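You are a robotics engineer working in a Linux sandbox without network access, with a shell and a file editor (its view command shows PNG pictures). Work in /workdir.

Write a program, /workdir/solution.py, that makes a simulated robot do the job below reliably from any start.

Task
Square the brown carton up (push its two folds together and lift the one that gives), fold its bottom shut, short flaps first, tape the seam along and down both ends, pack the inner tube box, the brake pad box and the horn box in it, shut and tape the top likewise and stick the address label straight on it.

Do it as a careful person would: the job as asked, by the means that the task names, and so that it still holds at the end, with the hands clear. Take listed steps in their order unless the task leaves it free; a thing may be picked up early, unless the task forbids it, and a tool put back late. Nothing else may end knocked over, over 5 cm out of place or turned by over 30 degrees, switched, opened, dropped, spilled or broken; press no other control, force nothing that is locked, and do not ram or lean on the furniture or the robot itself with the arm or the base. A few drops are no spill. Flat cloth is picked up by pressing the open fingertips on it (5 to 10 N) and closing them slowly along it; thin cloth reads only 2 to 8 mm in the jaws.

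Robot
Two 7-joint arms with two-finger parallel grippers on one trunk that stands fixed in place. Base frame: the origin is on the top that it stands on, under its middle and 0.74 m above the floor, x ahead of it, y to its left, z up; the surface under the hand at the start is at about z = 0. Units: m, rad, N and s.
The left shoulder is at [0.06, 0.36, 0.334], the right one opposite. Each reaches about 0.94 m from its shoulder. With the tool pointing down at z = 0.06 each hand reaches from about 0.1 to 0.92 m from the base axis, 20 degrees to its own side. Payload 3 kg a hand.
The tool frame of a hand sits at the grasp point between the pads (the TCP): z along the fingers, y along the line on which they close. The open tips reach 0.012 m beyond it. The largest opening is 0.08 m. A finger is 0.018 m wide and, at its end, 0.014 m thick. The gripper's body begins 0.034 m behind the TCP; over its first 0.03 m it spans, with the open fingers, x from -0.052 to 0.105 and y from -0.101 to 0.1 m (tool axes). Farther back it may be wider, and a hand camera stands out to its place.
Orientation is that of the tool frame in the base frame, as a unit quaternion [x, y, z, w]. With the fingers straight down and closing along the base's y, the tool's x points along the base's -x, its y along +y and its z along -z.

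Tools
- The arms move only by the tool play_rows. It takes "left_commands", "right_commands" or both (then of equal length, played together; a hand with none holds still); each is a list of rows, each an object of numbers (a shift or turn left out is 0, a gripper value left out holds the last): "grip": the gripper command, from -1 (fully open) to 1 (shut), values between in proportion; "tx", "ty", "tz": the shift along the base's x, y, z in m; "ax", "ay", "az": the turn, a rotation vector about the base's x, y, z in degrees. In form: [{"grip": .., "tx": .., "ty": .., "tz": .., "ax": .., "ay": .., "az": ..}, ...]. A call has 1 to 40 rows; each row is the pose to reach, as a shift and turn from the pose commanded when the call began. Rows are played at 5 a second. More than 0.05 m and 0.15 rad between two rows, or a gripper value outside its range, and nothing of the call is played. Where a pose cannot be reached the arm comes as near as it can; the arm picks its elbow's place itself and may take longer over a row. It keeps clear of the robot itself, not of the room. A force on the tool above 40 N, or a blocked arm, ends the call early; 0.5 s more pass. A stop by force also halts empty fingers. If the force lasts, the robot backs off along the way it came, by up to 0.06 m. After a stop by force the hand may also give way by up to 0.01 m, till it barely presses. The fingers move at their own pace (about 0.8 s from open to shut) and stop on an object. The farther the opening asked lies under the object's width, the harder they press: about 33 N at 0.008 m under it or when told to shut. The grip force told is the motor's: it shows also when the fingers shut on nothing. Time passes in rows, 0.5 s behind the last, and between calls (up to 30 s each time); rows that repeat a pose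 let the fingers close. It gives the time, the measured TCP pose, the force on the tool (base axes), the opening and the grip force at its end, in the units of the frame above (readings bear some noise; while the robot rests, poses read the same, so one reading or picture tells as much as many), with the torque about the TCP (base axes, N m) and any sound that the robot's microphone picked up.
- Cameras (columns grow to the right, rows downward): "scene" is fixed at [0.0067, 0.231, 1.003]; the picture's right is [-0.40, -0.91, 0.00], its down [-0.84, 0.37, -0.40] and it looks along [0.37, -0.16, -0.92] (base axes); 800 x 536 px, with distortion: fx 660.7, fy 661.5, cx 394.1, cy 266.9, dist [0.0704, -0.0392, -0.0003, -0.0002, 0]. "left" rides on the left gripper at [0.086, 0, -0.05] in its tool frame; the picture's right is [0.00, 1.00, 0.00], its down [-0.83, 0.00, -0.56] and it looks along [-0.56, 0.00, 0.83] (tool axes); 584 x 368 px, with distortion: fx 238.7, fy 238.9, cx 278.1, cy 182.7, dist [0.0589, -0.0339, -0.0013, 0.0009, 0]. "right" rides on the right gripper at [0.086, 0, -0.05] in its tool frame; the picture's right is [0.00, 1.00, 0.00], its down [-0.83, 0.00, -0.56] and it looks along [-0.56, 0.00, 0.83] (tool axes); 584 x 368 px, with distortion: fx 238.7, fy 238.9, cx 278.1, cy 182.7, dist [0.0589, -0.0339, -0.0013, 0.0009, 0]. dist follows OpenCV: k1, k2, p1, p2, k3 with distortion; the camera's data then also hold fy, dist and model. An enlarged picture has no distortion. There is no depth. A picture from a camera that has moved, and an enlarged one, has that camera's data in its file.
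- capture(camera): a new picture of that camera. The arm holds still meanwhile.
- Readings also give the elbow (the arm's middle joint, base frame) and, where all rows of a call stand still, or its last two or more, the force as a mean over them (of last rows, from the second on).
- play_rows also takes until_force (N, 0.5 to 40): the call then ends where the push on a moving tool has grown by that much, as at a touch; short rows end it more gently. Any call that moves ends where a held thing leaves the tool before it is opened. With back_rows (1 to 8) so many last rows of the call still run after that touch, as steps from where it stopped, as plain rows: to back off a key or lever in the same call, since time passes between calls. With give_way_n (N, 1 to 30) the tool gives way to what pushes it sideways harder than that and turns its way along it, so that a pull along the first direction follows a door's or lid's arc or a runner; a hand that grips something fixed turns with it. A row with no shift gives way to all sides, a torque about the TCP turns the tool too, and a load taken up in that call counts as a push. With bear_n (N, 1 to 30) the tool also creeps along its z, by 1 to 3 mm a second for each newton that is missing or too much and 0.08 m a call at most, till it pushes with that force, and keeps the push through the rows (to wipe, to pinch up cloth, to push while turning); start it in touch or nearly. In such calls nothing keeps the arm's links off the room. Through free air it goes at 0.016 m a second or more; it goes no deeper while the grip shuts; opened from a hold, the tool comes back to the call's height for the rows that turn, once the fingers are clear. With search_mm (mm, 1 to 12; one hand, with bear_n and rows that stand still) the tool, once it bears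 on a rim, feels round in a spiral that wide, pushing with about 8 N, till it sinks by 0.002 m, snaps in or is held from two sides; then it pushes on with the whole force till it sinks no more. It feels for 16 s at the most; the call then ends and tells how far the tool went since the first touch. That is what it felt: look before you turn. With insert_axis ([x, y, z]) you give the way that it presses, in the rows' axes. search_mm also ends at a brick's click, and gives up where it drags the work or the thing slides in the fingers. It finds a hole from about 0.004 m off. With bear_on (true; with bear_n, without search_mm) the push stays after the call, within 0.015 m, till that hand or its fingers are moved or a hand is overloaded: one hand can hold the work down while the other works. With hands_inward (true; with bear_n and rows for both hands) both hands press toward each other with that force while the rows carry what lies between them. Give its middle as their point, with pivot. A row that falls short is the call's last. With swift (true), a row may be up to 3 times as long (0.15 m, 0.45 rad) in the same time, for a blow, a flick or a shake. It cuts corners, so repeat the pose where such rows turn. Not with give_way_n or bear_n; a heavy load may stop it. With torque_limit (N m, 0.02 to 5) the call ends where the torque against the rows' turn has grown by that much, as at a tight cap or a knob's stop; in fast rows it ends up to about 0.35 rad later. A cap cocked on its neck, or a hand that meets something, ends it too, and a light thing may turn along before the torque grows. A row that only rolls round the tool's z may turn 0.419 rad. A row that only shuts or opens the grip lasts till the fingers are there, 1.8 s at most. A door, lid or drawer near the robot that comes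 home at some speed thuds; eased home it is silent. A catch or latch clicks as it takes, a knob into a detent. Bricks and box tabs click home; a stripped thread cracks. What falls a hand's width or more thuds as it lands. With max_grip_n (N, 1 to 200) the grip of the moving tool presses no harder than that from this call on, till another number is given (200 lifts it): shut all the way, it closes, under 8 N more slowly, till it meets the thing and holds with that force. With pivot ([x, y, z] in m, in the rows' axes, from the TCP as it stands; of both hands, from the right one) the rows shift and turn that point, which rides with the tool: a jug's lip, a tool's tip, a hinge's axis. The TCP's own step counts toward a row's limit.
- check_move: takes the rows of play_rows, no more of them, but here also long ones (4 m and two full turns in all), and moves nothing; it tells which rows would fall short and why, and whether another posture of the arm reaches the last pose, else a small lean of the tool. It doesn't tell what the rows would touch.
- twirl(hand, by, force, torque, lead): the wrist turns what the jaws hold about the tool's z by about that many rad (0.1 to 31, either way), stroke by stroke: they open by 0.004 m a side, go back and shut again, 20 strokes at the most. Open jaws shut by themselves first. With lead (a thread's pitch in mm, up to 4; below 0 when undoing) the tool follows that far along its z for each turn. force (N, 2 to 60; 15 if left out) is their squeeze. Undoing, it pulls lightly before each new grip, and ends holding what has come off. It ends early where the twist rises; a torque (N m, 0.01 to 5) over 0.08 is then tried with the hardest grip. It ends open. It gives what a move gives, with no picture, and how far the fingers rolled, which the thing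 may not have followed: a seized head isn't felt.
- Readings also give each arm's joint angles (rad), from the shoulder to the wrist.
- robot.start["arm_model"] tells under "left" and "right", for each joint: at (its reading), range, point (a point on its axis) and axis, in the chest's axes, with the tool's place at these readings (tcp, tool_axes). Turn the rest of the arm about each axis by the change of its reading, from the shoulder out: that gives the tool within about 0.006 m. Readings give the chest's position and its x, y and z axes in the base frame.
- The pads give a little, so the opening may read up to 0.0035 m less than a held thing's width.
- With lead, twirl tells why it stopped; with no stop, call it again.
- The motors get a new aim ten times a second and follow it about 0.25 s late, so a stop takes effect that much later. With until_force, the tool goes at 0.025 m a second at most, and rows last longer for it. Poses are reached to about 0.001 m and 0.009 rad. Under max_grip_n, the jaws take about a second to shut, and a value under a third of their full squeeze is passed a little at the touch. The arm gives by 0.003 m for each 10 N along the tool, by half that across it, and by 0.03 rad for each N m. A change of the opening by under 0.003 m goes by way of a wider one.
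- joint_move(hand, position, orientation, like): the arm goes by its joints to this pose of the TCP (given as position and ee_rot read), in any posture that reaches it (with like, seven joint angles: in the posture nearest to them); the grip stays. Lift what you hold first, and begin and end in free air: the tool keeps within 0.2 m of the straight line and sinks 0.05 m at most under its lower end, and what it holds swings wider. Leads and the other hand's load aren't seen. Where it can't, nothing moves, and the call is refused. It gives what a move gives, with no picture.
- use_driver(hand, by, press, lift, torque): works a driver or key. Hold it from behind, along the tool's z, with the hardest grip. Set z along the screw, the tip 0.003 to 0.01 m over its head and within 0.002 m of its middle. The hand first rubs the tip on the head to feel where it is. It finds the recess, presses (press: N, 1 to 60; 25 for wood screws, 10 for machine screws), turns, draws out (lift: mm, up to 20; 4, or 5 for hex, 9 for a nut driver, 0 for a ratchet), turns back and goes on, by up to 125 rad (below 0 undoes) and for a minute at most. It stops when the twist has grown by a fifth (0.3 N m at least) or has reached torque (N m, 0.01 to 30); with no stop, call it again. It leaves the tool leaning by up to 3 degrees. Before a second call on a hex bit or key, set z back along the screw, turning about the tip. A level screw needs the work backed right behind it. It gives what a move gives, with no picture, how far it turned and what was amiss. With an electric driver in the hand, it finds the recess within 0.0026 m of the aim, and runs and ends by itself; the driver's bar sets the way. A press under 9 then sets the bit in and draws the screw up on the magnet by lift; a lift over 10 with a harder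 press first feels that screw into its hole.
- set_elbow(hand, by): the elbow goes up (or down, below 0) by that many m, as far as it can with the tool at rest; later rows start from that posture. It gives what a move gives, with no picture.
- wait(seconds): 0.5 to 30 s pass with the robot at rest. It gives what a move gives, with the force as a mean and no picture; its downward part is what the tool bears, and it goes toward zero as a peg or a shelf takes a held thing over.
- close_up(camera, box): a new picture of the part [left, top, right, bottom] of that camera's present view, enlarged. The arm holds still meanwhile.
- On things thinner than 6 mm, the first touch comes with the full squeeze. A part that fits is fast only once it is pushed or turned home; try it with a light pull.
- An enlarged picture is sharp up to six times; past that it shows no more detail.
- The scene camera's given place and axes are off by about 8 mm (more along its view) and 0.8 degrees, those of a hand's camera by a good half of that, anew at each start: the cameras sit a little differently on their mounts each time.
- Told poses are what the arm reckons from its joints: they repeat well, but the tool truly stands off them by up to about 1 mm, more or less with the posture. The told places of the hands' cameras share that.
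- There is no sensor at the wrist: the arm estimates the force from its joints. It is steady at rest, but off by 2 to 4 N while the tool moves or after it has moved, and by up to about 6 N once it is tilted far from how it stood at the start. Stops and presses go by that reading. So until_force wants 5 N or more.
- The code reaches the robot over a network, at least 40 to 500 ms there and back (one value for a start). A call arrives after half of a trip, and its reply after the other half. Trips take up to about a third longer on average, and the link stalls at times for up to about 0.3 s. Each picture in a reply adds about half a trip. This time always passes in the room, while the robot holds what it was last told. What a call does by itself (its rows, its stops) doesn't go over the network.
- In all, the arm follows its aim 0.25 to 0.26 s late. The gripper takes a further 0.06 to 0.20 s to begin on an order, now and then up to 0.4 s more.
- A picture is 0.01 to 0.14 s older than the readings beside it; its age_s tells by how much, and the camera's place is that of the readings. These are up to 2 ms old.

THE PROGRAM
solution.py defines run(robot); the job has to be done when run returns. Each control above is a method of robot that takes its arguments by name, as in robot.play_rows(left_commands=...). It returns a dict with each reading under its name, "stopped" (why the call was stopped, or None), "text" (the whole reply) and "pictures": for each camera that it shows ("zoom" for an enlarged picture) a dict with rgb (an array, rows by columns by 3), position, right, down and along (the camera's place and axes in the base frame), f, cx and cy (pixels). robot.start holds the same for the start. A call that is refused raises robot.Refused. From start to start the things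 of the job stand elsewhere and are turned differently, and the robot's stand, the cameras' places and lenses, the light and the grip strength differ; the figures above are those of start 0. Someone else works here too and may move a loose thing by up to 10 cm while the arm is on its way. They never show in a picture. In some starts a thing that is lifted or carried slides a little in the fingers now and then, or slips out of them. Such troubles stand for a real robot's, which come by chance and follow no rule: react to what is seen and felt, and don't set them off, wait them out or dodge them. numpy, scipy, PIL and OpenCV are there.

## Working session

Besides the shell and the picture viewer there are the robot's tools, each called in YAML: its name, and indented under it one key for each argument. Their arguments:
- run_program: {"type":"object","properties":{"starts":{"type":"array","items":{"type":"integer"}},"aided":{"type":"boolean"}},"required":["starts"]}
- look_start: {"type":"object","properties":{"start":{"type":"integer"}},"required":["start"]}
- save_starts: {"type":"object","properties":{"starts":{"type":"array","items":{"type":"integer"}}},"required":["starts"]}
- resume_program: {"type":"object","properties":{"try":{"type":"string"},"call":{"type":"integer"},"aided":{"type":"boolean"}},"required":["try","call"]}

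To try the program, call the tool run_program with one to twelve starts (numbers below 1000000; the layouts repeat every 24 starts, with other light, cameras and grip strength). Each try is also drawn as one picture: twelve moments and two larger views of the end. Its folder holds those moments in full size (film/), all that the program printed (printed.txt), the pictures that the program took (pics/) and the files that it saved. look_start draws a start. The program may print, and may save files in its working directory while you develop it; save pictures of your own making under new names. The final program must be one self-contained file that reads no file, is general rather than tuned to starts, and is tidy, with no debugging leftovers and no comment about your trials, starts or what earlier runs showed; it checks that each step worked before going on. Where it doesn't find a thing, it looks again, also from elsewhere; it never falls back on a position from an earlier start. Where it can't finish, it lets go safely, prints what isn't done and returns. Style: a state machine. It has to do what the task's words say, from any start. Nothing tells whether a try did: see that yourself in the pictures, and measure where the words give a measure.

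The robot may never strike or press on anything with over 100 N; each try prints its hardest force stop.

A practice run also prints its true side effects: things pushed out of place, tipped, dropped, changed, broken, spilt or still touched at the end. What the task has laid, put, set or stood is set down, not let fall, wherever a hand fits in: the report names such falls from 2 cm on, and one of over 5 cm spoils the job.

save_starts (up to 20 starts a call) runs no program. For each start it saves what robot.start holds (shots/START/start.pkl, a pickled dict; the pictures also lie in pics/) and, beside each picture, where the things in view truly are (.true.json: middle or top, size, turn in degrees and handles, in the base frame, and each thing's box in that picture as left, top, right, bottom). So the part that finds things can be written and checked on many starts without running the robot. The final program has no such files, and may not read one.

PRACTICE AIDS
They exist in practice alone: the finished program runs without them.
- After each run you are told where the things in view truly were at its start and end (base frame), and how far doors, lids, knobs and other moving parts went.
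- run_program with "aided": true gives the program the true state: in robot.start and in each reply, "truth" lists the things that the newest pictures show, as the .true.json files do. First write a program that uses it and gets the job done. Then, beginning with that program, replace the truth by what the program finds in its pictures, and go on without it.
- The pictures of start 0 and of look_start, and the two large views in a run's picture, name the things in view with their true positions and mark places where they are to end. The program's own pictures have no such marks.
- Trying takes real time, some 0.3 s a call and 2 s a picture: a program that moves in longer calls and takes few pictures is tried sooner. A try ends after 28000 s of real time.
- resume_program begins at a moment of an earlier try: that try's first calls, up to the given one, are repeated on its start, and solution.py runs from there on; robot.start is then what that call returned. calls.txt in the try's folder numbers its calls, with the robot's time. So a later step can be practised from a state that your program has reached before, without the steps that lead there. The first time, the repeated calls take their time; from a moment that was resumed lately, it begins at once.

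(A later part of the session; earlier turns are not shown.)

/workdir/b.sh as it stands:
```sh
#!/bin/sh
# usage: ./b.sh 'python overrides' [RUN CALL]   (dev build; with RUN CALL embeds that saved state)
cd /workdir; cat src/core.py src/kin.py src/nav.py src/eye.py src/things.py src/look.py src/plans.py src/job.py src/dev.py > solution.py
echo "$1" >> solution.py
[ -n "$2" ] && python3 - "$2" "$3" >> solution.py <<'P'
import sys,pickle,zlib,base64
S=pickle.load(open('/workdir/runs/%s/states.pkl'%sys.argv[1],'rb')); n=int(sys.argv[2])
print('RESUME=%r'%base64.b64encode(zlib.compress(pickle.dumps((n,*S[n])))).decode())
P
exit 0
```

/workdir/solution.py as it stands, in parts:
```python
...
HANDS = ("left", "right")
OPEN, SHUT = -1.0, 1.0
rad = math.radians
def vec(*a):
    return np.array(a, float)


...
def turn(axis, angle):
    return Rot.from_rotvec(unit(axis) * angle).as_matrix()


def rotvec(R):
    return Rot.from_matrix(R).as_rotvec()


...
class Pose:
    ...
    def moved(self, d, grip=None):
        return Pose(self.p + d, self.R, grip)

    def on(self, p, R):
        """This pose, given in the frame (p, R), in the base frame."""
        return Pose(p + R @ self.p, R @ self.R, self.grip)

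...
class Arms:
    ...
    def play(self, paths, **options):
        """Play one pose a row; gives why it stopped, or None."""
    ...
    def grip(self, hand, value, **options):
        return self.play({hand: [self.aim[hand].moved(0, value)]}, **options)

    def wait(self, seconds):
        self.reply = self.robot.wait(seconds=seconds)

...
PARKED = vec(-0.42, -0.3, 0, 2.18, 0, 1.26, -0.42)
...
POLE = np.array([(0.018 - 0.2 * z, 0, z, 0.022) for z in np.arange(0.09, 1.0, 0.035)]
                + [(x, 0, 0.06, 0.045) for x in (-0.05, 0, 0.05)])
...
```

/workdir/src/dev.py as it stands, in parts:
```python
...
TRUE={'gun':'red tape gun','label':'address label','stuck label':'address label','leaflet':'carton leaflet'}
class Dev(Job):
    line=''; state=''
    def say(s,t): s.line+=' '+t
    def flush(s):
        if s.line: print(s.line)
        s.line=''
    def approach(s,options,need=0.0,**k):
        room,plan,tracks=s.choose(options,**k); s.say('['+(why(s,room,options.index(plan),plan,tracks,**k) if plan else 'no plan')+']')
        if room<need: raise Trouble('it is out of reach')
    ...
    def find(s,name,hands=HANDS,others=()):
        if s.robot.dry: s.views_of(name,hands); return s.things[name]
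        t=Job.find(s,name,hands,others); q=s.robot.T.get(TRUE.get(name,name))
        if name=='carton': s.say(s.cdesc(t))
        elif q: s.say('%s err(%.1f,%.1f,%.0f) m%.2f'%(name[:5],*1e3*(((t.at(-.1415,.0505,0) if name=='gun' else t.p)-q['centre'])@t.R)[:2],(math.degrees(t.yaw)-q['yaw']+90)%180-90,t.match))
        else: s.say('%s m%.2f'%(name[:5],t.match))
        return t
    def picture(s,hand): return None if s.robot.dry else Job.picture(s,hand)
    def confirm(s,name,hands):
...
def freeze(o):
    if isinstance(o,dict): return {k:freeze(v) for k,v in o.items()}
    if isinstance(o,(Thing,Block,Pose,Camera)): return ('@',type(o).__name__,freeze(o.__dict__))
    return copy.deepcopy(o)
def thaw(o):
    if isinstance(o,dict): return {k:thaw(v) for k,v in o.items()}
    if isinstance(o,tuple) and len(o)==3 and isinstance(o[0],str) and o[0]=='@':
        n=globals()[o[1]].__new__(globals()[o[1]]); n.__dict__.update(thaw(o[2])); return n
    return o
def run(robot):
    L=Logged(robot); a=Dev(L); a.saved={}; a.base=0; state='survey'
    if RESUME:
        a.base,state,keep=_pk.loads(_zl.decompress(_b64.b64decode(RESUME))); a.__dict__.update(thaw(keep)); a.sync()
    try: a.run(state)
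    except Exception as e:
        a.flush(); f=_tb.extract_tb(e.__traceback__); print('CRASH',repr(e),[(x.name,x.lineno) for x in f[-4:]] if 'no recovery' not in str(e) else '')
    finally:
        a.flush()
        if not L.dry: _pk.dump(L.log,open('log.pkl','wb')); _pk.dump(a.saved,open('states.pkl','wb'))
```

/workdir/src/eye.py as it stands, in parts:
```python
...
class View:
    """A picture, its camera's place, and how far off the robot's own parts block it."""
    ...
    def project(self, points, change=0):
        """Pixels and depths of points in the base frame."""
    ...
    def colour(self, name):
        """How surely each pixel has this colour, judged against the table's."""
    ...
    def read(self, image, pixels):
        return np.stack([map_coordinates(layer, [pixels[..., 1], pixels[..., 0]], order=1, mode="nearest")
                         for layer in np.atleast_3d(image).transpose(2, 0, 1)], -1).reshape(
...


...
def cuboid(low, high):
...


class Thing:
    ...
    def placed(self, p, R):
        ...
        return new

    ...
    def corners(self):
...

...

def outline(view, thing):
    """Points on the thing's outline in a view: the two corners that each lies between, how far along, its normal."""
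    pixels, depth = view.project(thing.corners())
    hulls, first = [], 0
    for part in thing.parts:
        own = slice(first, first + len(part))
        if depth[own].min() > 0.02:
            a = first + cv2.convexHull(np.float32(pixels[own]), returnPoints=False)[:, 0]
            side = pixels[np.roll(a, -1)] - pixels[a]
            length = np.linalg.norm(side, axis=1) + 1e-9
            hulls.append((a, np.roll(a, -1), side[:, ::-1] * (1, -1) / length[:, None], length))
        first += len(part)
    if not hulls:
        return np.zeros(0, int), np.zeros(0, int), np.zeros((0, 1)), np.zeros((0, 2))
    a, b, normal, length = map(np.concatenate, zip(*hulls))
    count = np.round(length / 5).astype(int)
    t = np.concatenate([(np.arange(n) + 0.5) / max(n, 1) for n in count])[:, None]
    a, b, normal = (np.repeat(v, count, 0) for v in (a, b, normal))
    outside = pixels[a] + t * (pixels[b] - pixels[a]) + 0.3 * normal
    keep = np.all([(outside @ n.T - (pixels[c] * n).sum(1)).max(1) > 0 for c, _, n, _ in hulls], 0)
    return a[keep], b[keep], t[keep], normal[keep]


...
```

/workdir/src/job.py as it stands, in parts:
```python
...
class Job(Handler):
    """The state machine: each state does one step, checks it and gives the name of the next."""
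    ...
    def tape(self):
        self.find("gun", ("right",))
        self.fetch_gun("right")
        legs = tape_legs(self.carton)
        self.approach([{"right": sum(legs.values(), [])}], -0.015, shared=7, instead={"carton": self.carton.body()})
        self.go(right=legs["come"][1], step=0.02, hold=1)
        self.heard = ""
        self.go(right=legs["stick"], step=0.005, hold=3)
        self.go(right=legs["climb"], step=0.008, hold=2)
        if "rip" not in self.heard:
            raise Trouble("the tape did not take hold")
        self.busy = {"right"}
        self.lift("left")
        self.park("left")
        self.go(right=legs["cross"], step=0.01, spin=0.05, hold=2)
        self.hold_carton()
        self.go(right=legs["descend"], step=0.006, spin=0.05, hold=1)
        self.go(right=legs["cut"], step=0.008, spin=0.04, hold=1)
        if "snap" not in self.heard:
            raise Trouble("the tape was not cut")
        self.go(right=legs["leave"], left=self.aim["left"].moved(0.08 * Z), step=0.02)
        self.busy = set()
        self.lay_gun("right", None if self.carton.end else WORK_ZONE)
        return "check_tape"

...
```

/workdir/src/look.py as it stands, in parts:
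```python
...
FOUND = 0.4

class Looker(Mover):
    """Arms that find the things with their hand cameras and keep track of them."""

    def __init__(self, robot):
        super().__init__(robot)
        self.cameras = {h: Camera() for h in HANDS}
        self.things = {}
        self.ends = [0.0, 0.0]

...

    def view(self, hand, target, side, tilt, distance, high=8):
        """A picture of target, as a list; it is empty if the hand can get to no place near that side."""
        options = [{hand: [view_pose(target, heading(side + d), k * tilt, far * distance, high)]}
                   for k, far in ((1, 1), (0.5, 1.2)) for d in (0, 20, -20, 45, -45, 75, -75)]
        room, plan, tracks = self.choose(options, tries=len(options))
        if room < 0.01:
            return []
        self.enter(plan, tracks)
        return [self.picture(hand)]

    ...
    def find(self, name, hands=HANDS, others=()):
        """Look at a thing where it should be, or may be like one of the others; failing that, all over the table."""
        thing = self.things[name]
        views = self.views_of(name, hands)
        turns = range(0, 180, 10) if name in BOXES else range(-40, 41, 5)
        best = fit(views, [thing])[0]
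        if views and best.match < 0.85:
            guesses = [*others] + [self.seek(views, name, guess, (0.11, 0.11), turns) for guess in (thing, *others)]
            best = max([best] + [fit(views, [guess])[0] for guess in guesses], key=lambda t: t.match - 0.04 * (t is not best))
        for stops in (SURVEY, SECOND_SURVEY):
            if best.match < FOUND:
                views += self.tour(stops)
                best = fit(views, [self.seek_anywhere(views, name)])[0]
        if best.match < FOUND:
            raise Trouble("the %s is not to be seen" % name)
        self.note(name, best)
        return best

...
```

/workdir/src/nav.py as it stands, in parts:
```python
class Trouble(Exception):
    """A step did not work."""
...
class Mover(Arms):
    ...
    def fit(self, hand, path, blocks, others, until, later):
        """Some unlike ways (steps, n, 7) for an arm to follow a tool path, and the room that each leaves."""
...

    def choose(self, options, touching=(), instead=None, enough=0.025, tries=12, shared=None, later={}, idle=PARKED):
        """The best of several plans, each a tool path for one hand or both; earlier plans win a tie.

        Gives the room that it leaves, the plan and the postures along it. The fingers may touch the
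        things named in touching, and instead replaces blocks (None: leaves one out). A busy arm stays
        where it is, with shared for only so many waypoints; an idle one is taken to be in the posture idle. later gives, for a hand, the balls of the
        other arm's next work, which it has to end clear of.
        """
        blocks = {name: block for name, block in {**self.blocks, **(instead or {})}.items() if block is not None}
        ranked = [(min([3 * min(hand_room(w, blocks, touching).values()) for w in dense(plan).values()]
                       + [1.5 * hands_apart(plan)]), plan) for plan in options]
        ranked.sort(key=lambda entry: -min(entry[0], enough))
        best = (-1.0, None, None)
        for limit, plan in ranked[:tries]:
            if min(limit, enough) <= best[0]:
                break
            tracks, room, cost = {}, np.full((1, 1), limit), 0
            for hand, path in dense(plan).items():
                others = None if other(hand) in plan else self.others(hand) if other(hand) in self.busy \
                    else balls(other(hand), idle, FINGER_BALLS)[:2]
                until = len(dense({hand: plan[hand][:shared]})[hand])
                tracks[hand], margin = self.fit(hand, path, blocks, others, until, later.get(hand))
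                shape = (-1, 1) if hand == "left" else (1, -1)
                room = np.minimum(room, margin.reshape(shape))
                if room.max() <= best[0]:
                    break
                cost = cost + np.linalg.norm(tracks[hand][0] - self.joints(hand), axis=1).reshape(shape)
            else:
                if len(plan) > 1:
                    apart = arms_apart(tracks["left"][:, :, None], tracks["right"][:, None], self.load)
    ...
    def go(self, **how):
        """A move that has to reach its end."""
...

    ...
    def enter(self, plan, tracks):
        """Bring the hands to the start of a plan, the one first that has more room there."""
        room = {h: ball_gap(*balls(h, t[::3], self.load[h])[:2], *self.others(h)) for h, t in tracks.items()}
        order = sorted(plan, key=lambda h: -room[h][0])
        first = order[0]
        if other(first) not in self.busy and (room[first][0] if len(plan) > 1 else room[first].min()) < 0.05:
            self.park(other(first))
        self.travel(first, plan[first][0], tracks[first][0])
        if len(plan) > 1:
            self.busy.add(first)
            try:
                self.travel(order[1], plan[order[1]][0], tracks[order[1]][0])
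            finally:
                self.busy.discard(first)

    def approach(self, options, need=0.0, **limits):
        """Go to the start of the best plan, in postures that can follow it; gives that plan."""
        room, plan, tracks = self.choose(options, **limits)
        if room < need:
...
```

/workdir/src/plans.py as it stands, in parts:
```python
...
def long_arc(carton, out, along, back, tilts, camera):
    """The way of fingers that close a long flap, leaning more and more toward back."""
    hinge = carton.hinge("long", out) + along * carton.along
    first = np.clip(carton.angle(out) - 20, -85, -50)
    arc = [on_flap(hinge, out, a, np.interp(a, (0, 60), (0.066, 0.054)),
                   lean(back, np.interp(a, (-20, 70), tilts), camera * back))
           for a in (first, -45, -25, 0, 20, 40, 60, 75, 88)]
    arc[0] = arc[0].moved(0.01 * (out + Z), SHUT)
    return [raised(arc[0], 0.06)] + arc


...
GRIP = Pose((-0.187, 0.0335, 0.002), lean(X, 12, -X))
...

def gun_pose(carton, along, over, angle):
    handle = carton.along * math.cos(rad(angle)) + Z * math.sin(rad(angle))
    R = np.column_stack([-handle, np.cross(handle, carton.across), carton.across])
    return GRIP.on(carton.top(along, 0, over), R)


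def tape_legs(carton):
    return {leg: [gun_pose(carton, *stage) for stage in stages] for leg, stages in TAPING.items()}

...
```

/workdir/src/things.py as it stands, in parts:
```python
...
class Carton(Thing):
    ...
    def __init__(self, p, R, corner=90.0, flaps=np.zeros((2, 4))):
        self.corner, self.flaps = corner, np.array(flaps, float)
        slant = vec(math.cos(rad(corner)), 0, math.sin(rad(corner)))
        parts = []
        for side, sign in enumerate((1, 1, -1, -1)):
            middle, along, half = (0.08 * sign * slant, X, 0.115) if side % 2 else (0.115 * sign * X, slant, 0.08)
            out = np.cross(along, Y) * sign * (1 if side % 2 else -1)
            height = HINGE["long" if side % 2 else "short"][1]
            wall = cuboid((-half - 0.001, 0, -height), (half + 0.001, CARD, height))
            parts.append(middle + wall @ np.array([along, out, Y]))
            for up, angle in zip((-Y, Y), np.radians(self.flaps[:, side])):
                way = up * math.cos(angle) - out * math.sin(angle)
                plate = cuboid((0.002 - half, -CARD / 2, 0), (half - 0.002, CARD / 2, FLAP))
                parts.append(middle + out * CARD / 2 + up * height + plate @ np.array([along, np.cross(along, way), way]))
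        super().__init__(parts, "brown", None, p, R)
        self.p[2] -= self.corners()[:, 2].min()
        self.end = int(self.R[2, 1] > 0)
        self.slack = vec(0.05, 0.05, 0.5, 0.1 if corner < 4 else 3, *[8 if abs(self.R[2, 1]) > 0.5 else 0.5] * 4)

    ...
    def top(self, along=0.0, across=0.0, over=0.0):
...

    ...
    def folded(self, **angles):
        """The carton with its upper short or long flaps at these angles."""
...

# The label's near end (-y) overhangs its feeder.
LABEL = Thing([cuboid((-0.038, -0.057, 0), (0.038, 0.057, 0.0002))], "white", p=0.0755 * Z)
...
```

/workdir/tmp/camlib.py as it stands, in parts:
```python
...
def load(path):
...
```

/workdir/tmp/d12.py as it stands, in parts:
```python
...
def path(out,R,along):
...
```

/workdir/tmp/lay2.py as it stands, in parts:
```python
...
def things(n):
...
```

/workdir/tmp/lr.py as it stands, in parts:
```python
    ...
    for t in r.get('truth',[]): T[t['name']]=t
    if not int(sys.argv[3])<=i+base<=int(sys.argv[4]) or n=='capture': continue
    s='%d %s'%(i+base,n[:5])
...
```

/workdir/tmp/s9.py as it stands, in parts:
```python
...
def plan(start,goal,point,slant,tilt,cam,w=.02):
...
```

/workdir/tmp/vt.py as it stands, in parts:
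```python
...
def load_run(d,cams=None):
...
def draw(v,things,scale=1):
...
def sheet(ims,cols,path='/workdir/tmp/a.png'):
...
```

```bash
cd /workdir && cat > tmp/gh.py <<'E'
# gun in hand: gh.py RUN base
import pickle,sys,numpy as np
sys.path.insert(0,'/workdir'); import solution as S
np.set_printoptions(precision=1,suppress=True,linewidth=200)
L=[e for e in pickle.load(open('/workdir/runs/%s/log.pkl'%sys.argv[1],'rb')) if e[0]!='refused']; base=int(sys.argv[2])
for i,(n,k,r) in enumerate(L):
    g=[t for t in r.get('truth',[]) if 'gun' in t['name']]
    if not g or not .015<r['right_width']<.03 or n=='capture': continue
    g=g[0]; R=S.Rot.from_quat(r['right_ee_rot']).as_matrix(); p=np.array(r['right_position'])
    G=R@S.GRIP.R.T; o=p-G@S.GRIP.p
    print(i+base,n[:5],'t%.0f'%r['clock'],'c',((g['centre']-o)@G-(-.1415,.0505,0))*1e3,'h',((g['handles'][0]-o)@G)*1e3,'tilt',g['tilt'],'exp %.1f'%np.degrees(np.arccos(G[2,2])),'w%.1f'%(r['right_width']*1e3),r.get('heard',''))
E
python3 tmp/gh.py 045_start12 107; python3 tmp/gh.py 031_start12 119 | head -8
```

```text
126 play_ t266 c [-0.4 -0.   0.1] h [-235.8   33.7    0.2] tilt 0 exp 0.1 w21.9 
127 play_ t268 c [-0.3  0.6 -0. ] h [-234.8   33.6    0.2] tilt 1 exp 0.5 w21.9 
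128 play_ t270 c [-0.1  0.4  0.3] h [-235.5   34.1    0.4] tilt 0 exp 0.1 w21.9 
129 joint t273 c [0.8 0.1 0.8] h [-234.5   33.     0.6] tilt 32 exp 31.9 w21.9 
130 joint t276 c [0.7 0.2 0.5] h [-233.7   33.5   -0.3] tilt 87 exp 87.3 w21.9 
131 joint t279 c [ 0.3  0.6 -0.2] h [-235.1   33.9    0.6] tilt 90 exp 90.1 w21.9 
132 play_ t281 c [ 0.4 -0.2 -0. ] h [-234.9   32.8    0.1] tilt 90 exp 89.9 w21.9 Traceback (most recent call last):
  File "/workdir/tmp/gh.py", line 8, in <module>
    if not g or not .015<r['right_width']<.03 or n=='capture': continue
                         ~^^^^^^^^^^^^^^^
KeyError: 'right_width'
Traceback (most recent call last):
  File "/workdir/tmp/gh.py", line 8, in <module>
    if not g or not .015<r['right_width']<.03 or n=='capture': continue
                         ~^^^^^^^^^^^^^^^
KeyError: 'right_width'
```

```bash
cd /workdir && sed -i "s/if not g or not .015<r\['right_width'\]<.03 or n=='capture'/if n=='capture' or not g or not .015<r['right_width']<.03/" tmp/gh.py; sed -i "s/if not int(sys.argv\[3\])<=i+base<=int(sys.argv\[4\]) or n=='capture'/if not int(sys.argv[3])<=i+base<=int(sys.argv[4]) or n in ('capture','close_up')/" tmp/lr.py; python3 tmp/gh.py 045_start12 107; ls runs/045_start12/pics | tail -3;  ls runs/031_start12/pics | tr '\n' ' '; ls runs/034_start12/pics runs/035_start12/pics | grep png | tr '\n' ' '
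```

```text
241 play_ t523 c [ 2.1  0.6 -0.2] h [-233.4   33.5   -0.2] tilt 0 exp 0.1 w21.9 
242 play_ t524 c [ 2.3  0.3 -0.6] h [-232.7   34.    -0.4] tilt 1 exp 0.5 w21.9 
243 play_ t526 c [ 2.3  0.7 -0.6] h [-233.2   33.6   -0.4] tilt 0 exp 0.2 w21.9 
244 joint t528 c [ 1.9  1.1 -3.3] h [-233.    33.6    3.2] tilt 7 exp 10.4 w21.9 
245 joint t530 c [ 1.8  0.8 -3.4] h [-233.1   33.8    2.8] tilt 12 exp 15.9 w21.9 
246 joint t532 c [ 1.6  0.3 -4.2] h [-233.1   33.     3.1] tilt 14 exp 9.9 w21.9 
247 joint t534 c [ 1.2  0.4 -3.7] h [-233.1   33.4    3.1] tilt 93 exp 89.5 w21.9 
248 play_ t536 c [ 1.6  0.1 -3.4] h [-233.8   33.3    2.7] tilt 94 exp 90.0 w21.9 
249 play_ t539 c [ 1.8  0.3 -3.7] h [-232.8   33.5    3.3] tilt 94 exp 90.0 w21.9 
250 play_ t544 c [-2.5  6.3 -3.4] h [-233.4   26.7    3.2] tilt 95 exp 90.3 w24.3 
280_right.png
284_right.json
284_right.png
154_scene.json 154_scene.png 155_scene.json 155_scene.png 157_right.json 157_right.png 169_scene.json 169_scene.png 177_scene.json 177_scene.png 182_scene.json 182_scene.png 183_left.json 183_left.png 205_scene.png 206_scene.png 210_right.png 212_right.png 216_right.png 221_right.png 225_right.png 229_right.png 232_right.png 237_right.png 238_right.png 239_scene.png 249_right.png 253_left.png 265_scene.png 270_scene.png 278_scene.png 283_scene.png 287_scene.png 292_scene.png 
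```

```bash
cd /workdir && python3 tmp/mont.py tmp/a.png 3 500 runs/034_start12/pics/206_scene.png runs/034_start12/pics/221_right.png runs/034_start12/pics/238_right.png runs/035_start12/pics/249_right.png runs/035_start12/pics/253_left.png runs/035_start12/pics/265_scene.png runs/045_start12/pics/271_right.png runs/045_start12/pics/274_right.png runs/045_start12/pics/284_right.png
```

```text
[ WARN:0@0.030] global loadsave.cpp:275 findDecoder imread_('runs/034_start12/pics/238_right.png'): can't open/read file: check file path/integrity
Traceback (most recent call last):
  File "/workdir/tmp/mont.py", line 17, in <module>
    mont(sys.argv[4:],int(sys.argv[2]),int(sys.argv[3]),sys.argv[1])
    ~~~~^^^^^^^^^^^^^^^^^^^^^^^^^^^^^^^^^^^^^^^^^^^^^^^^^^^^^^^^^^^^
  File "/workdir/tmp/mont.py", line 7, in mont
    h=int(round(im.shape[0]*w/im.shape[1]))
                ^^^^^^^^
AttributeError: 'NoneType' object has no attribute 'shape'
```

View /workdir/tmp/a.png

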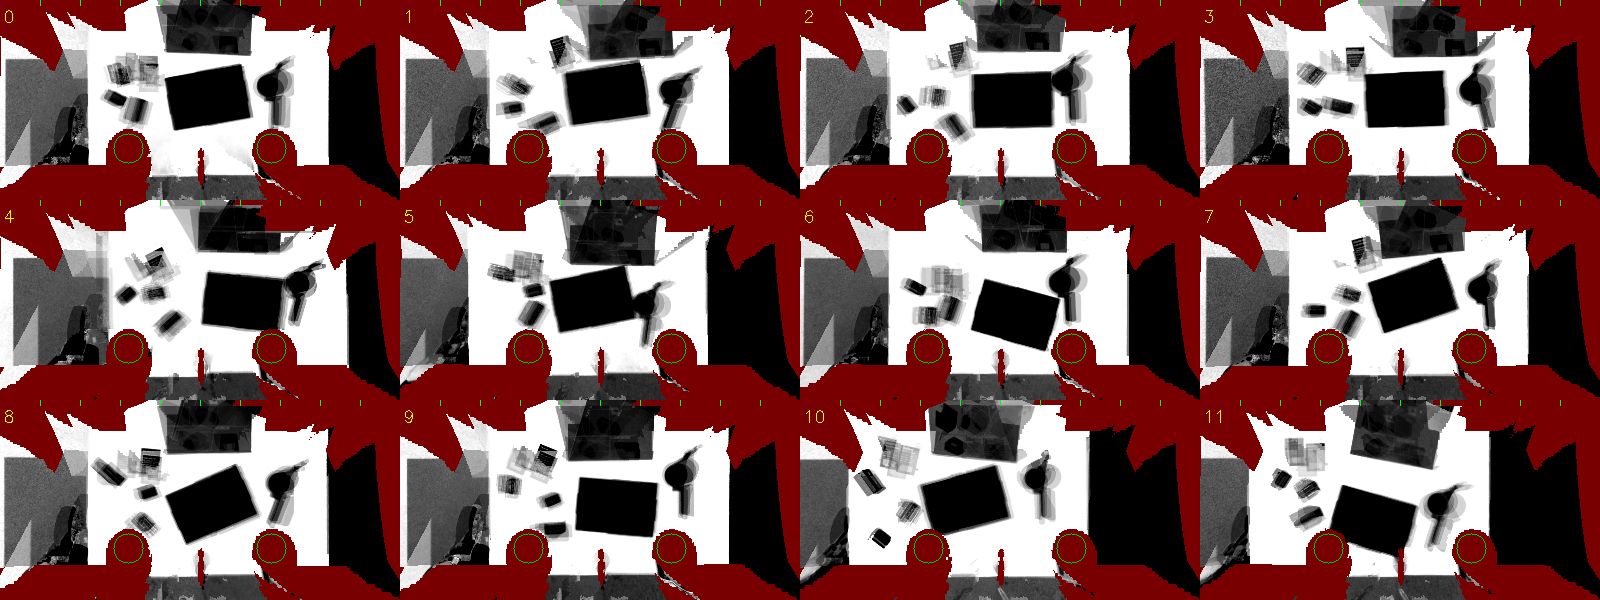

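```bash
cd /workdir && ls runs/034_start12/pics/*.png runs/035_start12/pics/*.png | tr '\n' ' ' | sed 's#runs/##g;s#_start12/pics##g'; python3 tmp/mont.py tmp/a.png 3 520 runs/034_start12/pics/206_scene.png runs/034_start12/pics/229_right.png  runs/035_start12/pics/249_right.png runs/035_start12/pics/253_left.png runs/035_start12/pics/265_scene.png runs/035_start12/pics/239_scene.png runs/045_start12/pics/271_right.png runs/045_start12/pics/274_right.png runs/045_start12/pics/284_right.png
```

```text
034/205_scene.png 034/206_scene.png 034/210_right.png 034/212_right.png 034/216_right.png 034/221_right.png 034/225_right.png 034/229_right.png 034/232_right.png 034/237_right.png 035/238_right.png 035/239_scene.png 035/249_right.png 035/253_left.png 035/265_scene.png 035/270_scene.png 035/278_scene.png 035/283_scene.png 035/287_scene.png 035/292_scene.png 
```

View /workdir/tmp/a.png

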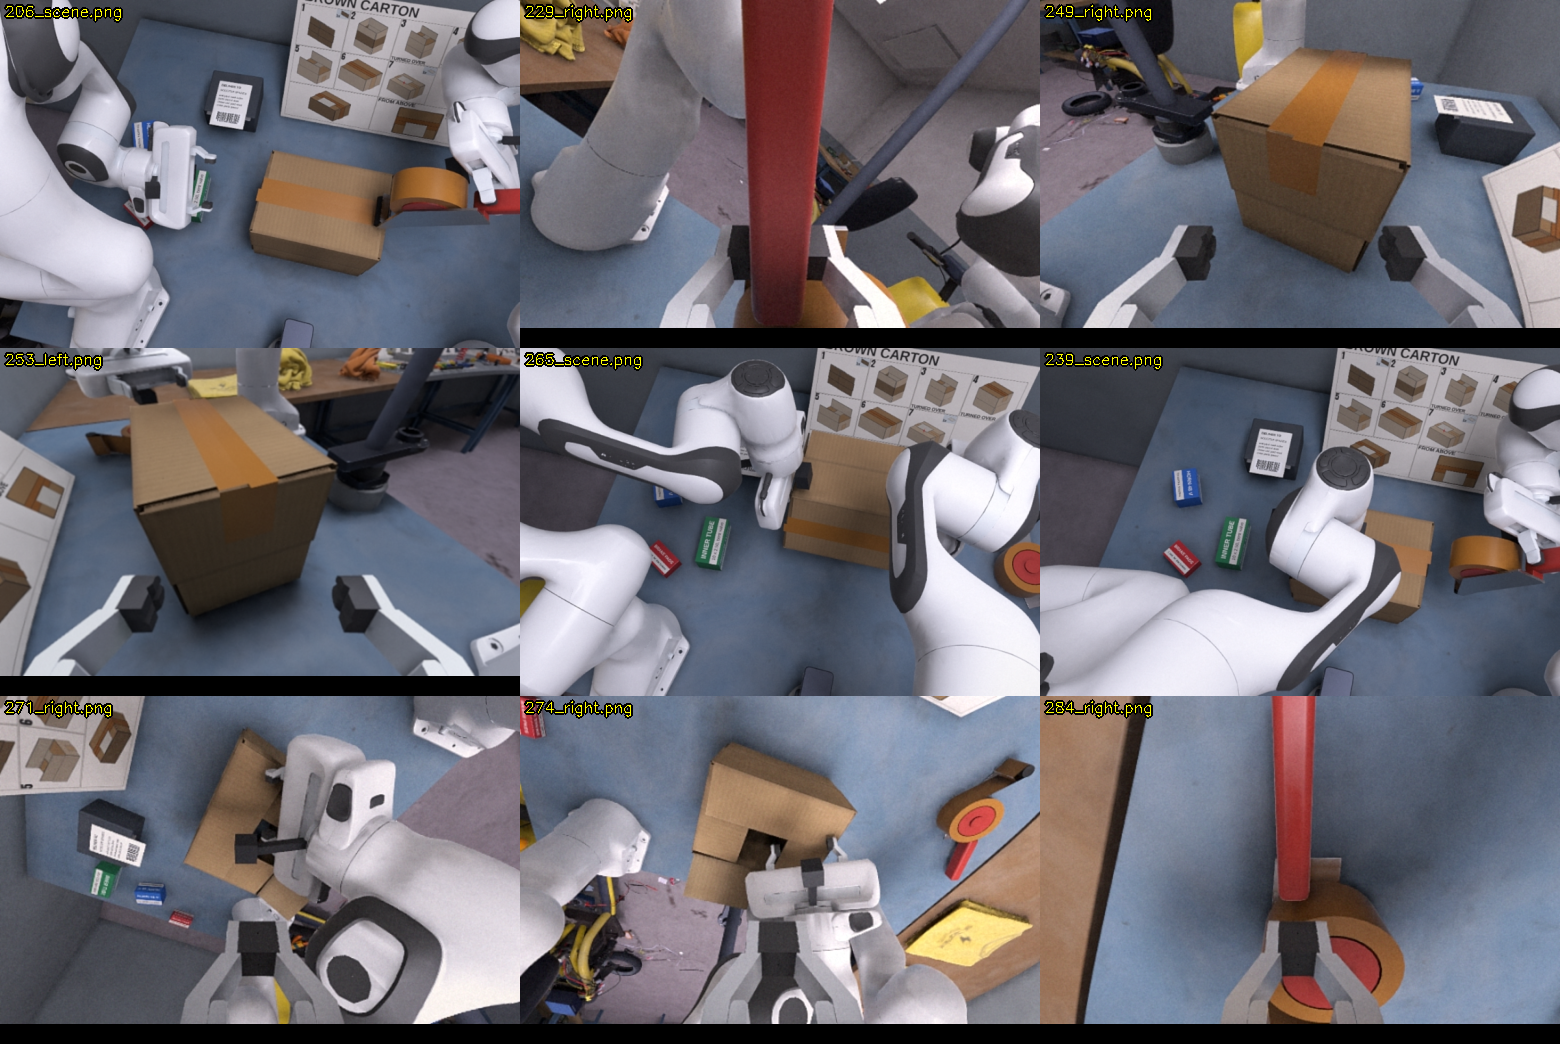

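```bash
cd /workdir && cat tmp/vt.py; ls runs/045_start12/pics/*.png | sed 's#.*/##' | tr '\n' ' '; cat runs/045_start12/pics/274_right.json | head -c 600
```

```text
import sys,glob,pickle,time,json
sys.path.insert(0,'/workdir/tmp'); import camlib
for f in ('core','kin','eye','things'): exec(compile(open('/workdir/src/%s.py'%f).read(),f,'exec'))
np.set_printoptions(precision=1,suppress=True,linewidth=200)
def finger_balls(pose,w):
    b=np.array([(0,s*(w/2+y),z,r) for s in (1,-1) for y,z,r in ((.007,.002,.022),(.016,-.016,.021),(.024,-.032,.024))])
    return pose.p+b[:,:3]@pose.R.T,b[:,3]
def load_run(d,cams=None):
    log=[e for e in pickle.load(open(d+'/log.pkl','rb')) if e[0]!='refused']; T={}; cams=cams or {h:Camera() for h in HANDS}; V=[]
    files=[f for f in sorted(glob.glob(d+'/pics/*.png')) if '000_' not in f and 'scene' not in f and 'zoom' not in f]
    last=None
    for n,k,r in log:
        for t in r.get('truth',[]): T[t['name']]=t
        if 'left_position' in r: last=r
        if n=='capture' and k['camera']!='scene':
            h=k['camera']; c=camlib.load(files[len(V)]); C,Rr=[],[]
            for g in HANDS:
                cc,rr,kk=balls(g,np.array(last[g+'_joint angles'])); m=(kk<5) if g==h else kk>=0; C.append(cc[m]); Rr.append(rr[m]*1.1)
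                cc,rr=finger_balls(Pose(last[g+'_position'],Rot.from_quat(last[g+'_ee_rot']).as_matrix()),last[g+'_width']); C.append(cc); Rr.append(rr)
            v=View(c,cams[h],np.concatenate(C+[POLE[:,:3]]),np.concatenate(Rr+[POLE[:,3]])); v.rgb=c['rgb']; v.hand=h; v.truth={t['name']:t for t in r.get('truth',[])}; V.append(v)
    return V,T,cams
def draw(v,things,scale=1):
    im=cv2.resize(np.ascontiguousarray(v.rgb[:,:,::-1]),None,fx=scale,fy=scale,interpolation=cv2.INTER_CUBIC)
    m=cv2.resize(np.uint8(v.clear<5),im.shape[1::-1],interpolation=cv2.INTER_NEAREST)>0; im[m]=im[m]//2+np.uint8([60,0,60])
    for t in things:
        a,b,s,n=outline(v,t); c=t.corners(); px,d=v.project(c[a]+s*(c[b]-c[a])); ok=v.sees(px,d)
        if not ok.any(): continue
        off,cl=edges(v,t.edge,px[ok],n[ok],3)
        for p,o,q in zip(px[ok],off,cl): cv2.circle(im,tuple(((p+.5)*scale).astype(int)),1,(0,255,0) if q>.35 and abs(o)<1.5 else (0,0,255),-1)
    return im
def sheet(ims,cols,path='/workdir/tmp/a.png'):
    ims=list(ims)+[np.zeros_like(ims[0])]*(-len(ims)%cols); cv2.imwrite(path,np.vstack([np.hstack(ims[i:i+cols]) for i in range(0,len(ims),cols)]))
135_right.png 140_left.png 142_right.png 156_left.png 163_right.png 171_left.png 173_right.png 185_left.png 192_right.png 204_left.png 206_right.png 216_left.png 223_right.png 227_left.png 229_right.png 237_left.png 242_right.png 249_left.png 251_right.png 271_right.png 274_right.png 277_right.png 280_right.png 284_right.png {"position": [0.4439, 0.0622, 0.4988], "right": [0.3422, -0.9397, -0.0029], "down": [-0.7585, -0.2781, 0.5894], "along": [-0.5546, -0.1995, -0.8079], "f": 238.7, "cx": 278.1, "cy": 182.7, "fy": 238.9, "dist": [0.0589, -0.0339, -0.0013, 0.0009, 0], "model": "radial", "age_s": 0.036}
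```

```bash
cd /workdir && python3 - <<'E'
def sub(f,a,b):
    s=open('src/'+f).read(); assert s.count(a)==1,(f,a,s.count(a)); open('src/'+f,'w').write(s.replace(a,b))
# grips on entering
sub('nav.py','''                self.busy.discard(first)

    def approach''','''                self.busy.discard(first)
        if any(path[0].grip is not None for path in plan.values()):
            self.play({h: [self.aim[h].moved(0, path[0].grip)] for h, path in plan.items()})

    def approach''')
sub('nav.py','''later={}, idle=PARKED):''','''later=None,
               idle=PARKED):''')
sub('nav.py','''later.get(hand))''','''(later or {}).get(hand))''')
sub('nav.py','''        where it is, with shared for only so many waypoints; an idle one is taken to be in the posture idle. later gives, for a hand, the balls of the
        other arm's next work, which it has to end clear of.''','''        where it is, with shared for only so many waypoints; an idle one is taken to be in the posture idle.
        later gives, for a hand, the balls of the other arm's next work, which it has to end clear of.''')
# silhouette
sub('eye.py','''def outline(view, thing):''','''def cover(views, thing):
    """How many cells of the views the thing covers that have its colour, less those that do not."""
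    total = 0.0
    for view in views:
        pixels, depth = view.project(thing.corners())
        mask = np.zeros(view.clear.shape, np.uint8)
        for part in np.split(pixels, np.cumsum([len(part) for part in thing.parts])[:-1]):
            cv2.fillConvexPoly(mask, cv2.convexHull(np.int32(4 * part)), 1, shift=4)
        total += ((2 * view.colour(thing.colour)[::4, ::4] - 1) * mask)[view.clear > depth.mean()].sum()
    return total


def outline(view, thing):''')
sub('look.py','''        if best.match < FOUND:
            raise Trouble("the %s is not to be seen" % name)
''','''        if best.match < FOUND:
            raise Trouble("the %s is not to be seen" % name)
        if name == "carton" and best.standing:
            best = settle_flaps(views, best)
''')
sub('look.py','''class Looker(Mover):''','''def settle_flaps(views, carton):
    """The carton with each upper flap at the angle that the views bear out, however far from the expected one."""
    for step in np.eye(8)[4:]:
        options = [carton.varied(step * (angle - step[4:] @ carton.flaps[carton.end])) for angle in range(-90, 91, 15)]
        best = max(options, key=lambda option: cover(views, option))
        if cover(views, best) > cover(views, carton) + 40:
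            carton = fit(views, [best])[0]
    return carton


class Looker(Mover):''')
sub('things.py','''        self.end = int(self.R[2, 1] > 0)
        self.slack = vec(0.05, 0.05, 0.5, 0.1 if corner < 4 else 3, *[8 if abs(self.R[2, 1]) > 0.5 else 0.5] * 4)''','''        self.end, self.standing = int(self.R[2, 1] > 0), abs(self.R[2, 1]) > 0.5
        self.slack = vec(0.05, 0.05, 0.5, 0.1 if corner < 4 else 3, *[8 if self.standing else 0.5] * 4)''')
# gun in hand
sub('things.py','''# The label's near end''','''
class HeldHandle(Thing):
    """The gun's handle between the fingers, where it can slide along them and turn about the line on which they close."""

    slack = vec(0.004, 0.2)

    def __init__(self, p, R, pivot):
        super().__init__([cuboid((-0.272, 0.023, -0.015), (-0.175, 0.0438, 0.015))], "red", None, p, R)
        self.pivot = pivot

    def varied(self, change):
        R = turn(self.R[:, 1], change[1])
        return self.placed(self.pivot + R @ (self.p + change[0] * self.R[:, 2] - self.pivot), R @ self.R)


# The label's near end''')
sub('look.py','''    def view(self, hand, target''','''    def gun_grip(self, hand, grip):
        """How the hand holds the gun now, from a picture of the handle; grip is how it took hold."""
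        self.wait(0.5)
        view = View(self.robot.capture(camera=hand)["pictures"][hand], self.cameras[hand], POLE[:, :3], POLE[:, 3])
        pose = self.pose(hand)
        R = pose.R @ grip.R.T
        handle = fit([view], [HeldHandle(pose.p - R @ grip.p, R, pose.p)], spans=(30, 20, 12, 6, 3, 2))[0]
        if handle.match < FOUND or (handle.R.T @ R)[0, 0] < math.cos(rad(14)):
            raise Trouble("the gun has turned in the fingers")
        return Pose((pose.p - handle.p) @ handle.R, handle.R.T @ pose.R)

    def view(self, hand, target''')
sub('plans.py','''def gun_pose(carton, along, over, angle):''','''def gun_pose(carton, grip, along, over, angle):''')
sub('plans.py','''    return GRIP.on(carton.top(along, 0, over), R)


def tape_legs(carton):
    return {leg: [gun_pose(carton, *stage)''','''    return grip.on(carton.top(along, 0, over), R)


def tape_legs(carton, grip=GRIP):
    return {leg: [gun_pose(carton, grip, *stage)''')
sub('job.py','''        self.go(right=legs["come"][1], step=0.02, hold=1)
''','''        legs = tape_legs(self.carton, self.gun_grip("right", GRIP))
        self.go(right=legs["come"], step=0.02, hold=1)
''')
sub('plans.py','''arc[0].moved(0.01 * (out + Z), SHUT)''','''arc[0].moved(0.014 * out + 0.01 * Z, SHUT)''')
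# dev: record views
sub('dev.py','''    def picture(s,hand):''','''    def gun_grip(s,hand,grip):
        if s.robot.dry: return grip
        try: g=Job.gun_grip(s,hand,grip)
        finally:
            q=s.robot.T['red tape gun']; p=s.pose(hand); G=p.R@GRIP.R.T; o=p.p-G@GRIP.p; c=(q['centre']-o)@G; h=(q['handles'][0]-o)@G
            s.say('true(x%.1f z%.1f a%.1f)'%(1e3*(c[0]+.1415),500*(c[2]+h[2]),math.degrees((h[2]-c[2])/.093)))
        s.say('grip(z%.1f a%.1f)'%(1e3*(GRIP.p[2]-g.p[2]),math.degrees(rotvec(GRIP.R@g.R.T)[1]))); return g
    def picture(s,hand):''')
sub('dev.py','''        t=Job.find(s,name,hands,others); q''','''        i=len(VIEWS); rec=[s.state,name,freeze(s.things[name]),[freeze(o) for o in others],i]; FINDS.append(rec)
        try: t=Job.find(s,name,hands,others)
        finally: rec+=[len(VIEWS),dict(s.robot.T),s.robot.n]
        q''')
sub('dev.py','''class Dev(Job):''','''VIEWS=[]; FINDS=[]; _vi=View.__init__
def _vrec(s,picture,camera,centres,radii):
    _vi(s,picture,camera,centres,radii); VIEWS.append((camera,np.float32(centres),np.float32(radii)))
View.__init__=_vrec
class Dev(Job):''')
sub('dev.py','''_pk.dump(a.saved,open('states.pkl','wb'))''','''_pk.dump(a.saved,open('states.pkl','wb')); _pk.dump(([([h for h in HANDS if a.cameras[h] is c][0],x,r) for c,x,r in VIEWS],FINDS,freeze(a.cameras)),open('views.pkl','wb'))''')
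sub('dev.py','''n.__dict__.update(thaw(o[2])); return n''','''n.__dict__.update(thaw(o[2]))
        if o[1]=='Carton': n.standing=abs(n.R[2,1])>.5
        return n''')
E
cat > tmp/v3.py <<'E'
import sys; sys.path.insert(0,'/workdir'); sys.path.insert(0,'/workdir/tmp')
import solution as S, camlib, pickle, glob, numpy as np
from solution import *
np.set_printoptions(precision=1,suppress=True)
exec(open('/workdir/tmp/vt.py').read().split("for f in ('core'")[1].split('\n',1)[1])
cams=thaw(pickle.load(open('runs/045_start12/states.pkl','rb'))[200][1])['cameras']
V,T,_=load_run('runs/045_start12',cams)
st=pickle.load(open('runs/045_start12/states.pkl','rb'))
c=thaw(st[230][1])['things']['carton']; print(c.flaps[0], settle_flaps(V[19:21],c).flaps[0])
for n,a in ((157,5),(183,9),(200,13)):
    c=thaw(st[n][1])['things']['carton']; vs=V[a+(n>157)*0:a+2]; print(n,c.flaps[0],settle_flaps(vs,c).flaps[0], [round(cover(vs,k)) for k in (c,c.folded(long=0),c.folded(long=-60),c.folded(short=0),c.folded(short=70))])
# gun in hand
L=[e for e in pickle.load(open('runs/034_start12/log.pkl','rb')) if e[0]!='refused']
fs=[f for f in sorted(glob.glob('runs/034_start12/pics/*_right.png'))]; i=0; ims=[]
for n,k,r in L:
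    if 'left_position' in r: last=r
    if n=='capture' and k['camera']=='right':
        pic=camlib.load(fs[i]); i+=1; v=View(pic,cams['right'],POLE[:,:3],POLE[:,3]); v.rgb=pic['rgb']
        p=Pose(last['right_position'],Rot.from_quat(last['right_ee_rot']).as_matrix()); R=p.R@GRIP.R.T
        q=[t for t in r['truth'] if 'gun' in t['name']][0]; o=p.p-R@GRIP.p; c=(q['centre']-o)@R; h=(q['handles'][0]-o)@R
        s='true(z%.1f a%.1f)'%(500*(c[2]+h[2]),math.degrees((h[2]-c[2])/.093))
        for d in (0,.1,-.15):
            H=fit([v],[HeldHandle(o,R,p.p).varied((0,d))],spans=(30,20,12,6,3,2))[0]; g=Pose((p.p-H.p)@H.R,H.R.T@p.R)
            s+=' | z%.1f a%.1f m%.2f'%(1e3*(GRIP.p[2]-g.p[2]),math.degrees(rotvec(GRIP.R@g.R.T)[1]),H.match)
        print(s); ims.append(draw(v,[H]))
sheet(ims[:6],3)
E
./b.sh '' && python3 tmp/v3.py
```

```text
[90.  90.  87.  90.8] [ 90.   90.   84.  -61.1]
157 [ 0.5  1.8 -0.7 -1.2] [  3.9 -90.   90.   75. ] [-624, -618, -803, -650, -42]
183 [ -0.3 -59.3  -0.2 -56.2] [-0.4 -1.8 -1.3  2. ] [9757, 11554, 9735, 9761, 6709]
200 [ 67.4 -59.6  66.3 -58.1] [ 67.4 -60.7  66.3 -60.8] [5884, 4540, 5890, 5658, 5884]
true(z-0.2 a-0.3) | z4.1 a-4.5 m0.40 | z3.5 a-3.5 m0.38 | z4.6 a-5.0 m0.43
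true(z-0.4 a0.1) | z4.8 a-3.2 m0.46 | z4.7 a-2.9 m0.47 | z4.9 a-3.5 m0.46
true(z0.4 a-0.4) | z4.7 a2.3 m0.27 | z3.9 a3.0 m0.24 | z6.3 a0.8 m0.26
true(z-0.2 a-0.4) | z4.7 a2.4 m0.23 | z4.2 a2.9 m0.22 | z6.0 a1.1 m0.27
true(z0.1 a-0.3) | z4.4 a3.4 m0.24 | z4.1 a3.7 m0.24 | z5.7 a2.2 m0.25
true(z0.6 a-0.5) | z3.7 a4.5 m0.29 | z3.6 a4.6 m0.29 | z4.0 a4.4 m0.29
true(z0.2 a-0.9) | z2.8 a5.1 m0.29 | z2.7 a5.1 m0.28 | z2.8 a5.1 m0.29
true(z0.2 a-1.0) | z3.1 a4.7 m0.31 | z3.0 a4.7 m0.31 | z3.1 a4.7 m0.30
```

View /workdir/tmp/a.png

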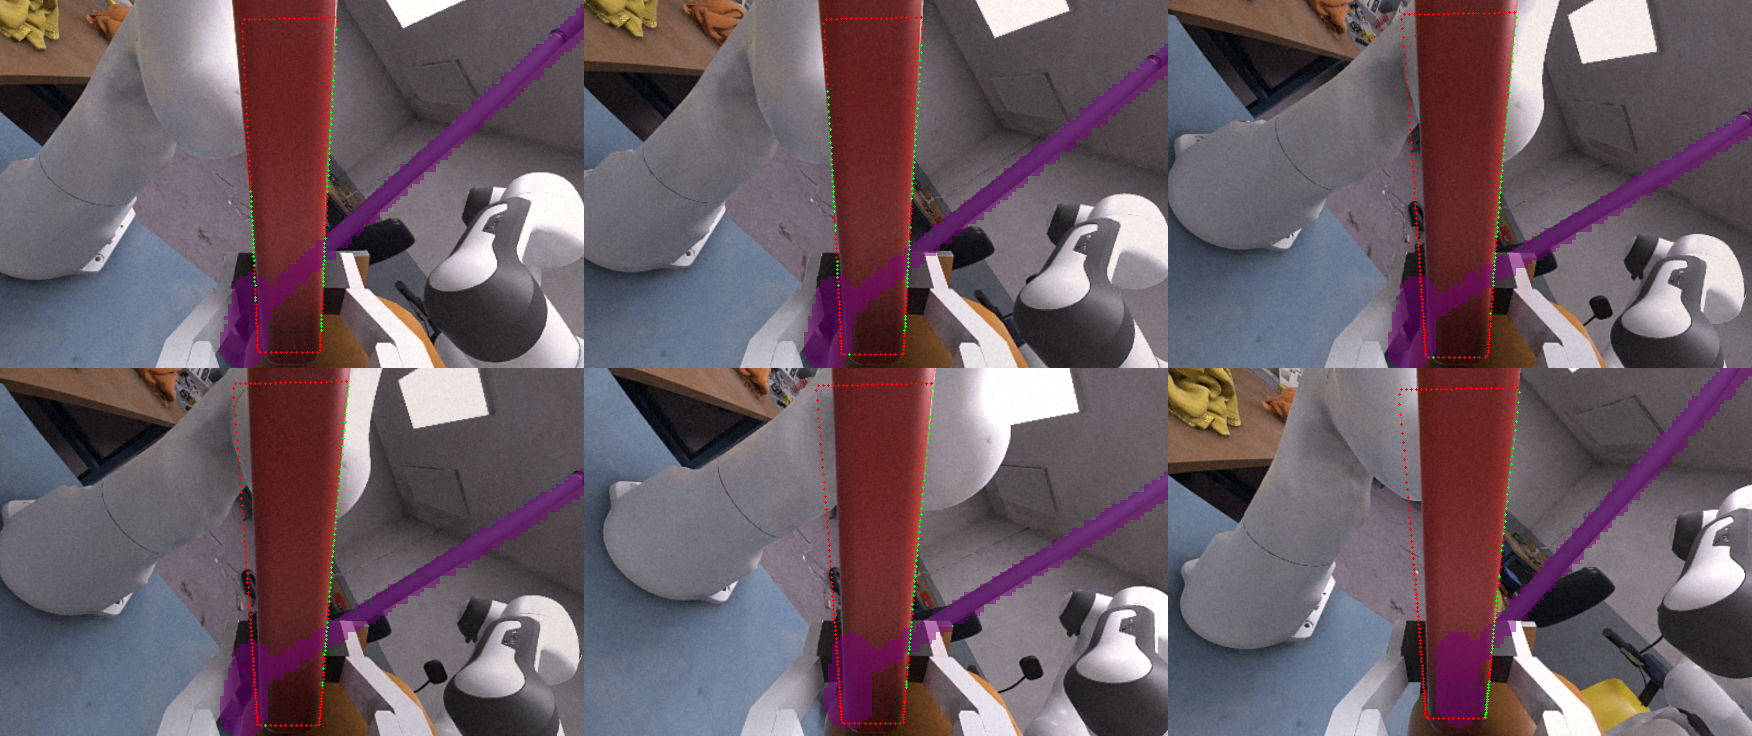

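```bash
cd /workdir && python3 - <<'E'
def sub(f,a,b):
    s=open('src/'+f).read(); assert s.count(a)==1,(f,a,s.count(a)); open('src/'+f,'w').write(s.replace(a,b))
sub('things.py','''    """The gun's handle between the fingers, where it can slide along them and turn about the line on which they close."""

    slack = vec(0.004, 0.2)
''','''    """The gun's handle between the fingers, where it can shift and turn about the pivot, across its length."""

    slack = vec(0.003, 0.005, 0.2, 0.05)
''')
sub('things.py','''        R = turn(self.R[:, 1], change[1])
        return self.placed(self.pivot + R @ (self.p + change[0] * self.R[:, 2] - self.pivot), R @ self.R)''','''        R = Rot.from_rotvec(self.R[:, 1:] @ change[2:]).as_matrix()
        return self.placed(self.pivot + R @ (self.p + self.R[:, 1:] @ change[:2] - self.pivot), R @ self.R)''')
sub('things.py','cuboid((-0.272, 0.023, -0.015), (-0.175, 0.0438, 0.015))','cuboid((-0.276, 0.0225, -0.015), (-0.17, 0.0445, 0.015))')
E
sed -i 's/varied((0,d))/varied(vec(0,0,d,0))/; s/m%.2f.%(1e3\*(GRIP.p\[2\]-g.p\[2\]),/b%.1f y%.1f m%.2f'"'"'%(1e3*(GRIP.p[2]-g.p[2]),/; s/\[1\]),H.match)/[1]),math.degrees(rotvec(GRIP.R@g.R.T)[2]),1e3*(GRIP.p[1]-g.p[1]),H.match)/' tmp/v3.py; sed -i "s/s='true(z%.1f a%.1f)'%(500\*(c\[2\]+h\[2\]),math.degrees((h\[2\]-c\[2\])\/.093))/s='true(z%.1f a%.1f b%.1f)'%(500*(c[2]+h[2]),math.degrees((h[2]-c[2])\/.093),math.degrees(((c[1]-.0505)-(h[1]-.0335))\/.093))/" tmp/v3.py; ./b.sh '' && python3 tmp/v3.py | tail -8
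```

```text
true(z-0.2 a-0.3 b2.1) | z2.7 a-2.9 b1.3 y0.9 m0.72 | z1.8 a-2.4 b1.3 y0.9 m0.72 | z3.5 a-3.3 b1.3 y0.8 m0.69
true(z-0.4 a0.1 b1.7) | z1.1 a-2.8 b1.0 y1.0 m0.70 | z2.6 a-3.2 b1.0 y1.0 m0.69 | z0.9 a-2.4 b1.1 y1.1 m0.66
true(z0.4 a-0.4 b0.0) | z2.2 a-2.9 b-0.4 y1.1 m0.74 | z1.3 a-2.5 b-0.4 y1.1 m0.72 | z3.7 a-3.6 b-0.5 y1.0 m0.71
true(z-0.2 a-0.4 b-0.1) | z2.2 a-3.3 b-0.5 y1.1 m0.71 | z1.5 a-2.8 b-0.4 y1.2 m0.78 | z0.6 a-2.7 b-0.4 y1.3 m0.72
true(z0.1 a-0.3 b-0.3) | z0.9 a-2.1 b-0.5 y1.2 m0.77 | z-0.0 a-1.7 b-0.5 y1.3 m0.79 | z1.9 a-2.6 b-0.6 y1.1 m0.78
true(z0.6 a-0.5 b-0.3) | z-1.0 a-1.3 b-1.1 y0.9 m0.64 | z-1.6 a-0.8 b-1.0 y1.0 m0.68 | z2.6 a-3.1 b-1.2 y0.7 m0.63
true(z0.2 a-0.9 b-0.4) | z1.0 a-2.5 b-1.1 y0.7 m0.65 | z-0.6 a-1.7 b-1.1 y0.8 m0.69 | z3.0 a-3.6 b-1.2 y0.7 m0.64
true(z0.2 a-1.0 b-0.3) | z-1.8 a-0.8 b-1.1 y0.8 m0.70 | z-2.2 a-0.5 b-1.1 y0.8 m0.74 | z-1.3 a-1.1 b-1.1 y0.8 m0.67
```

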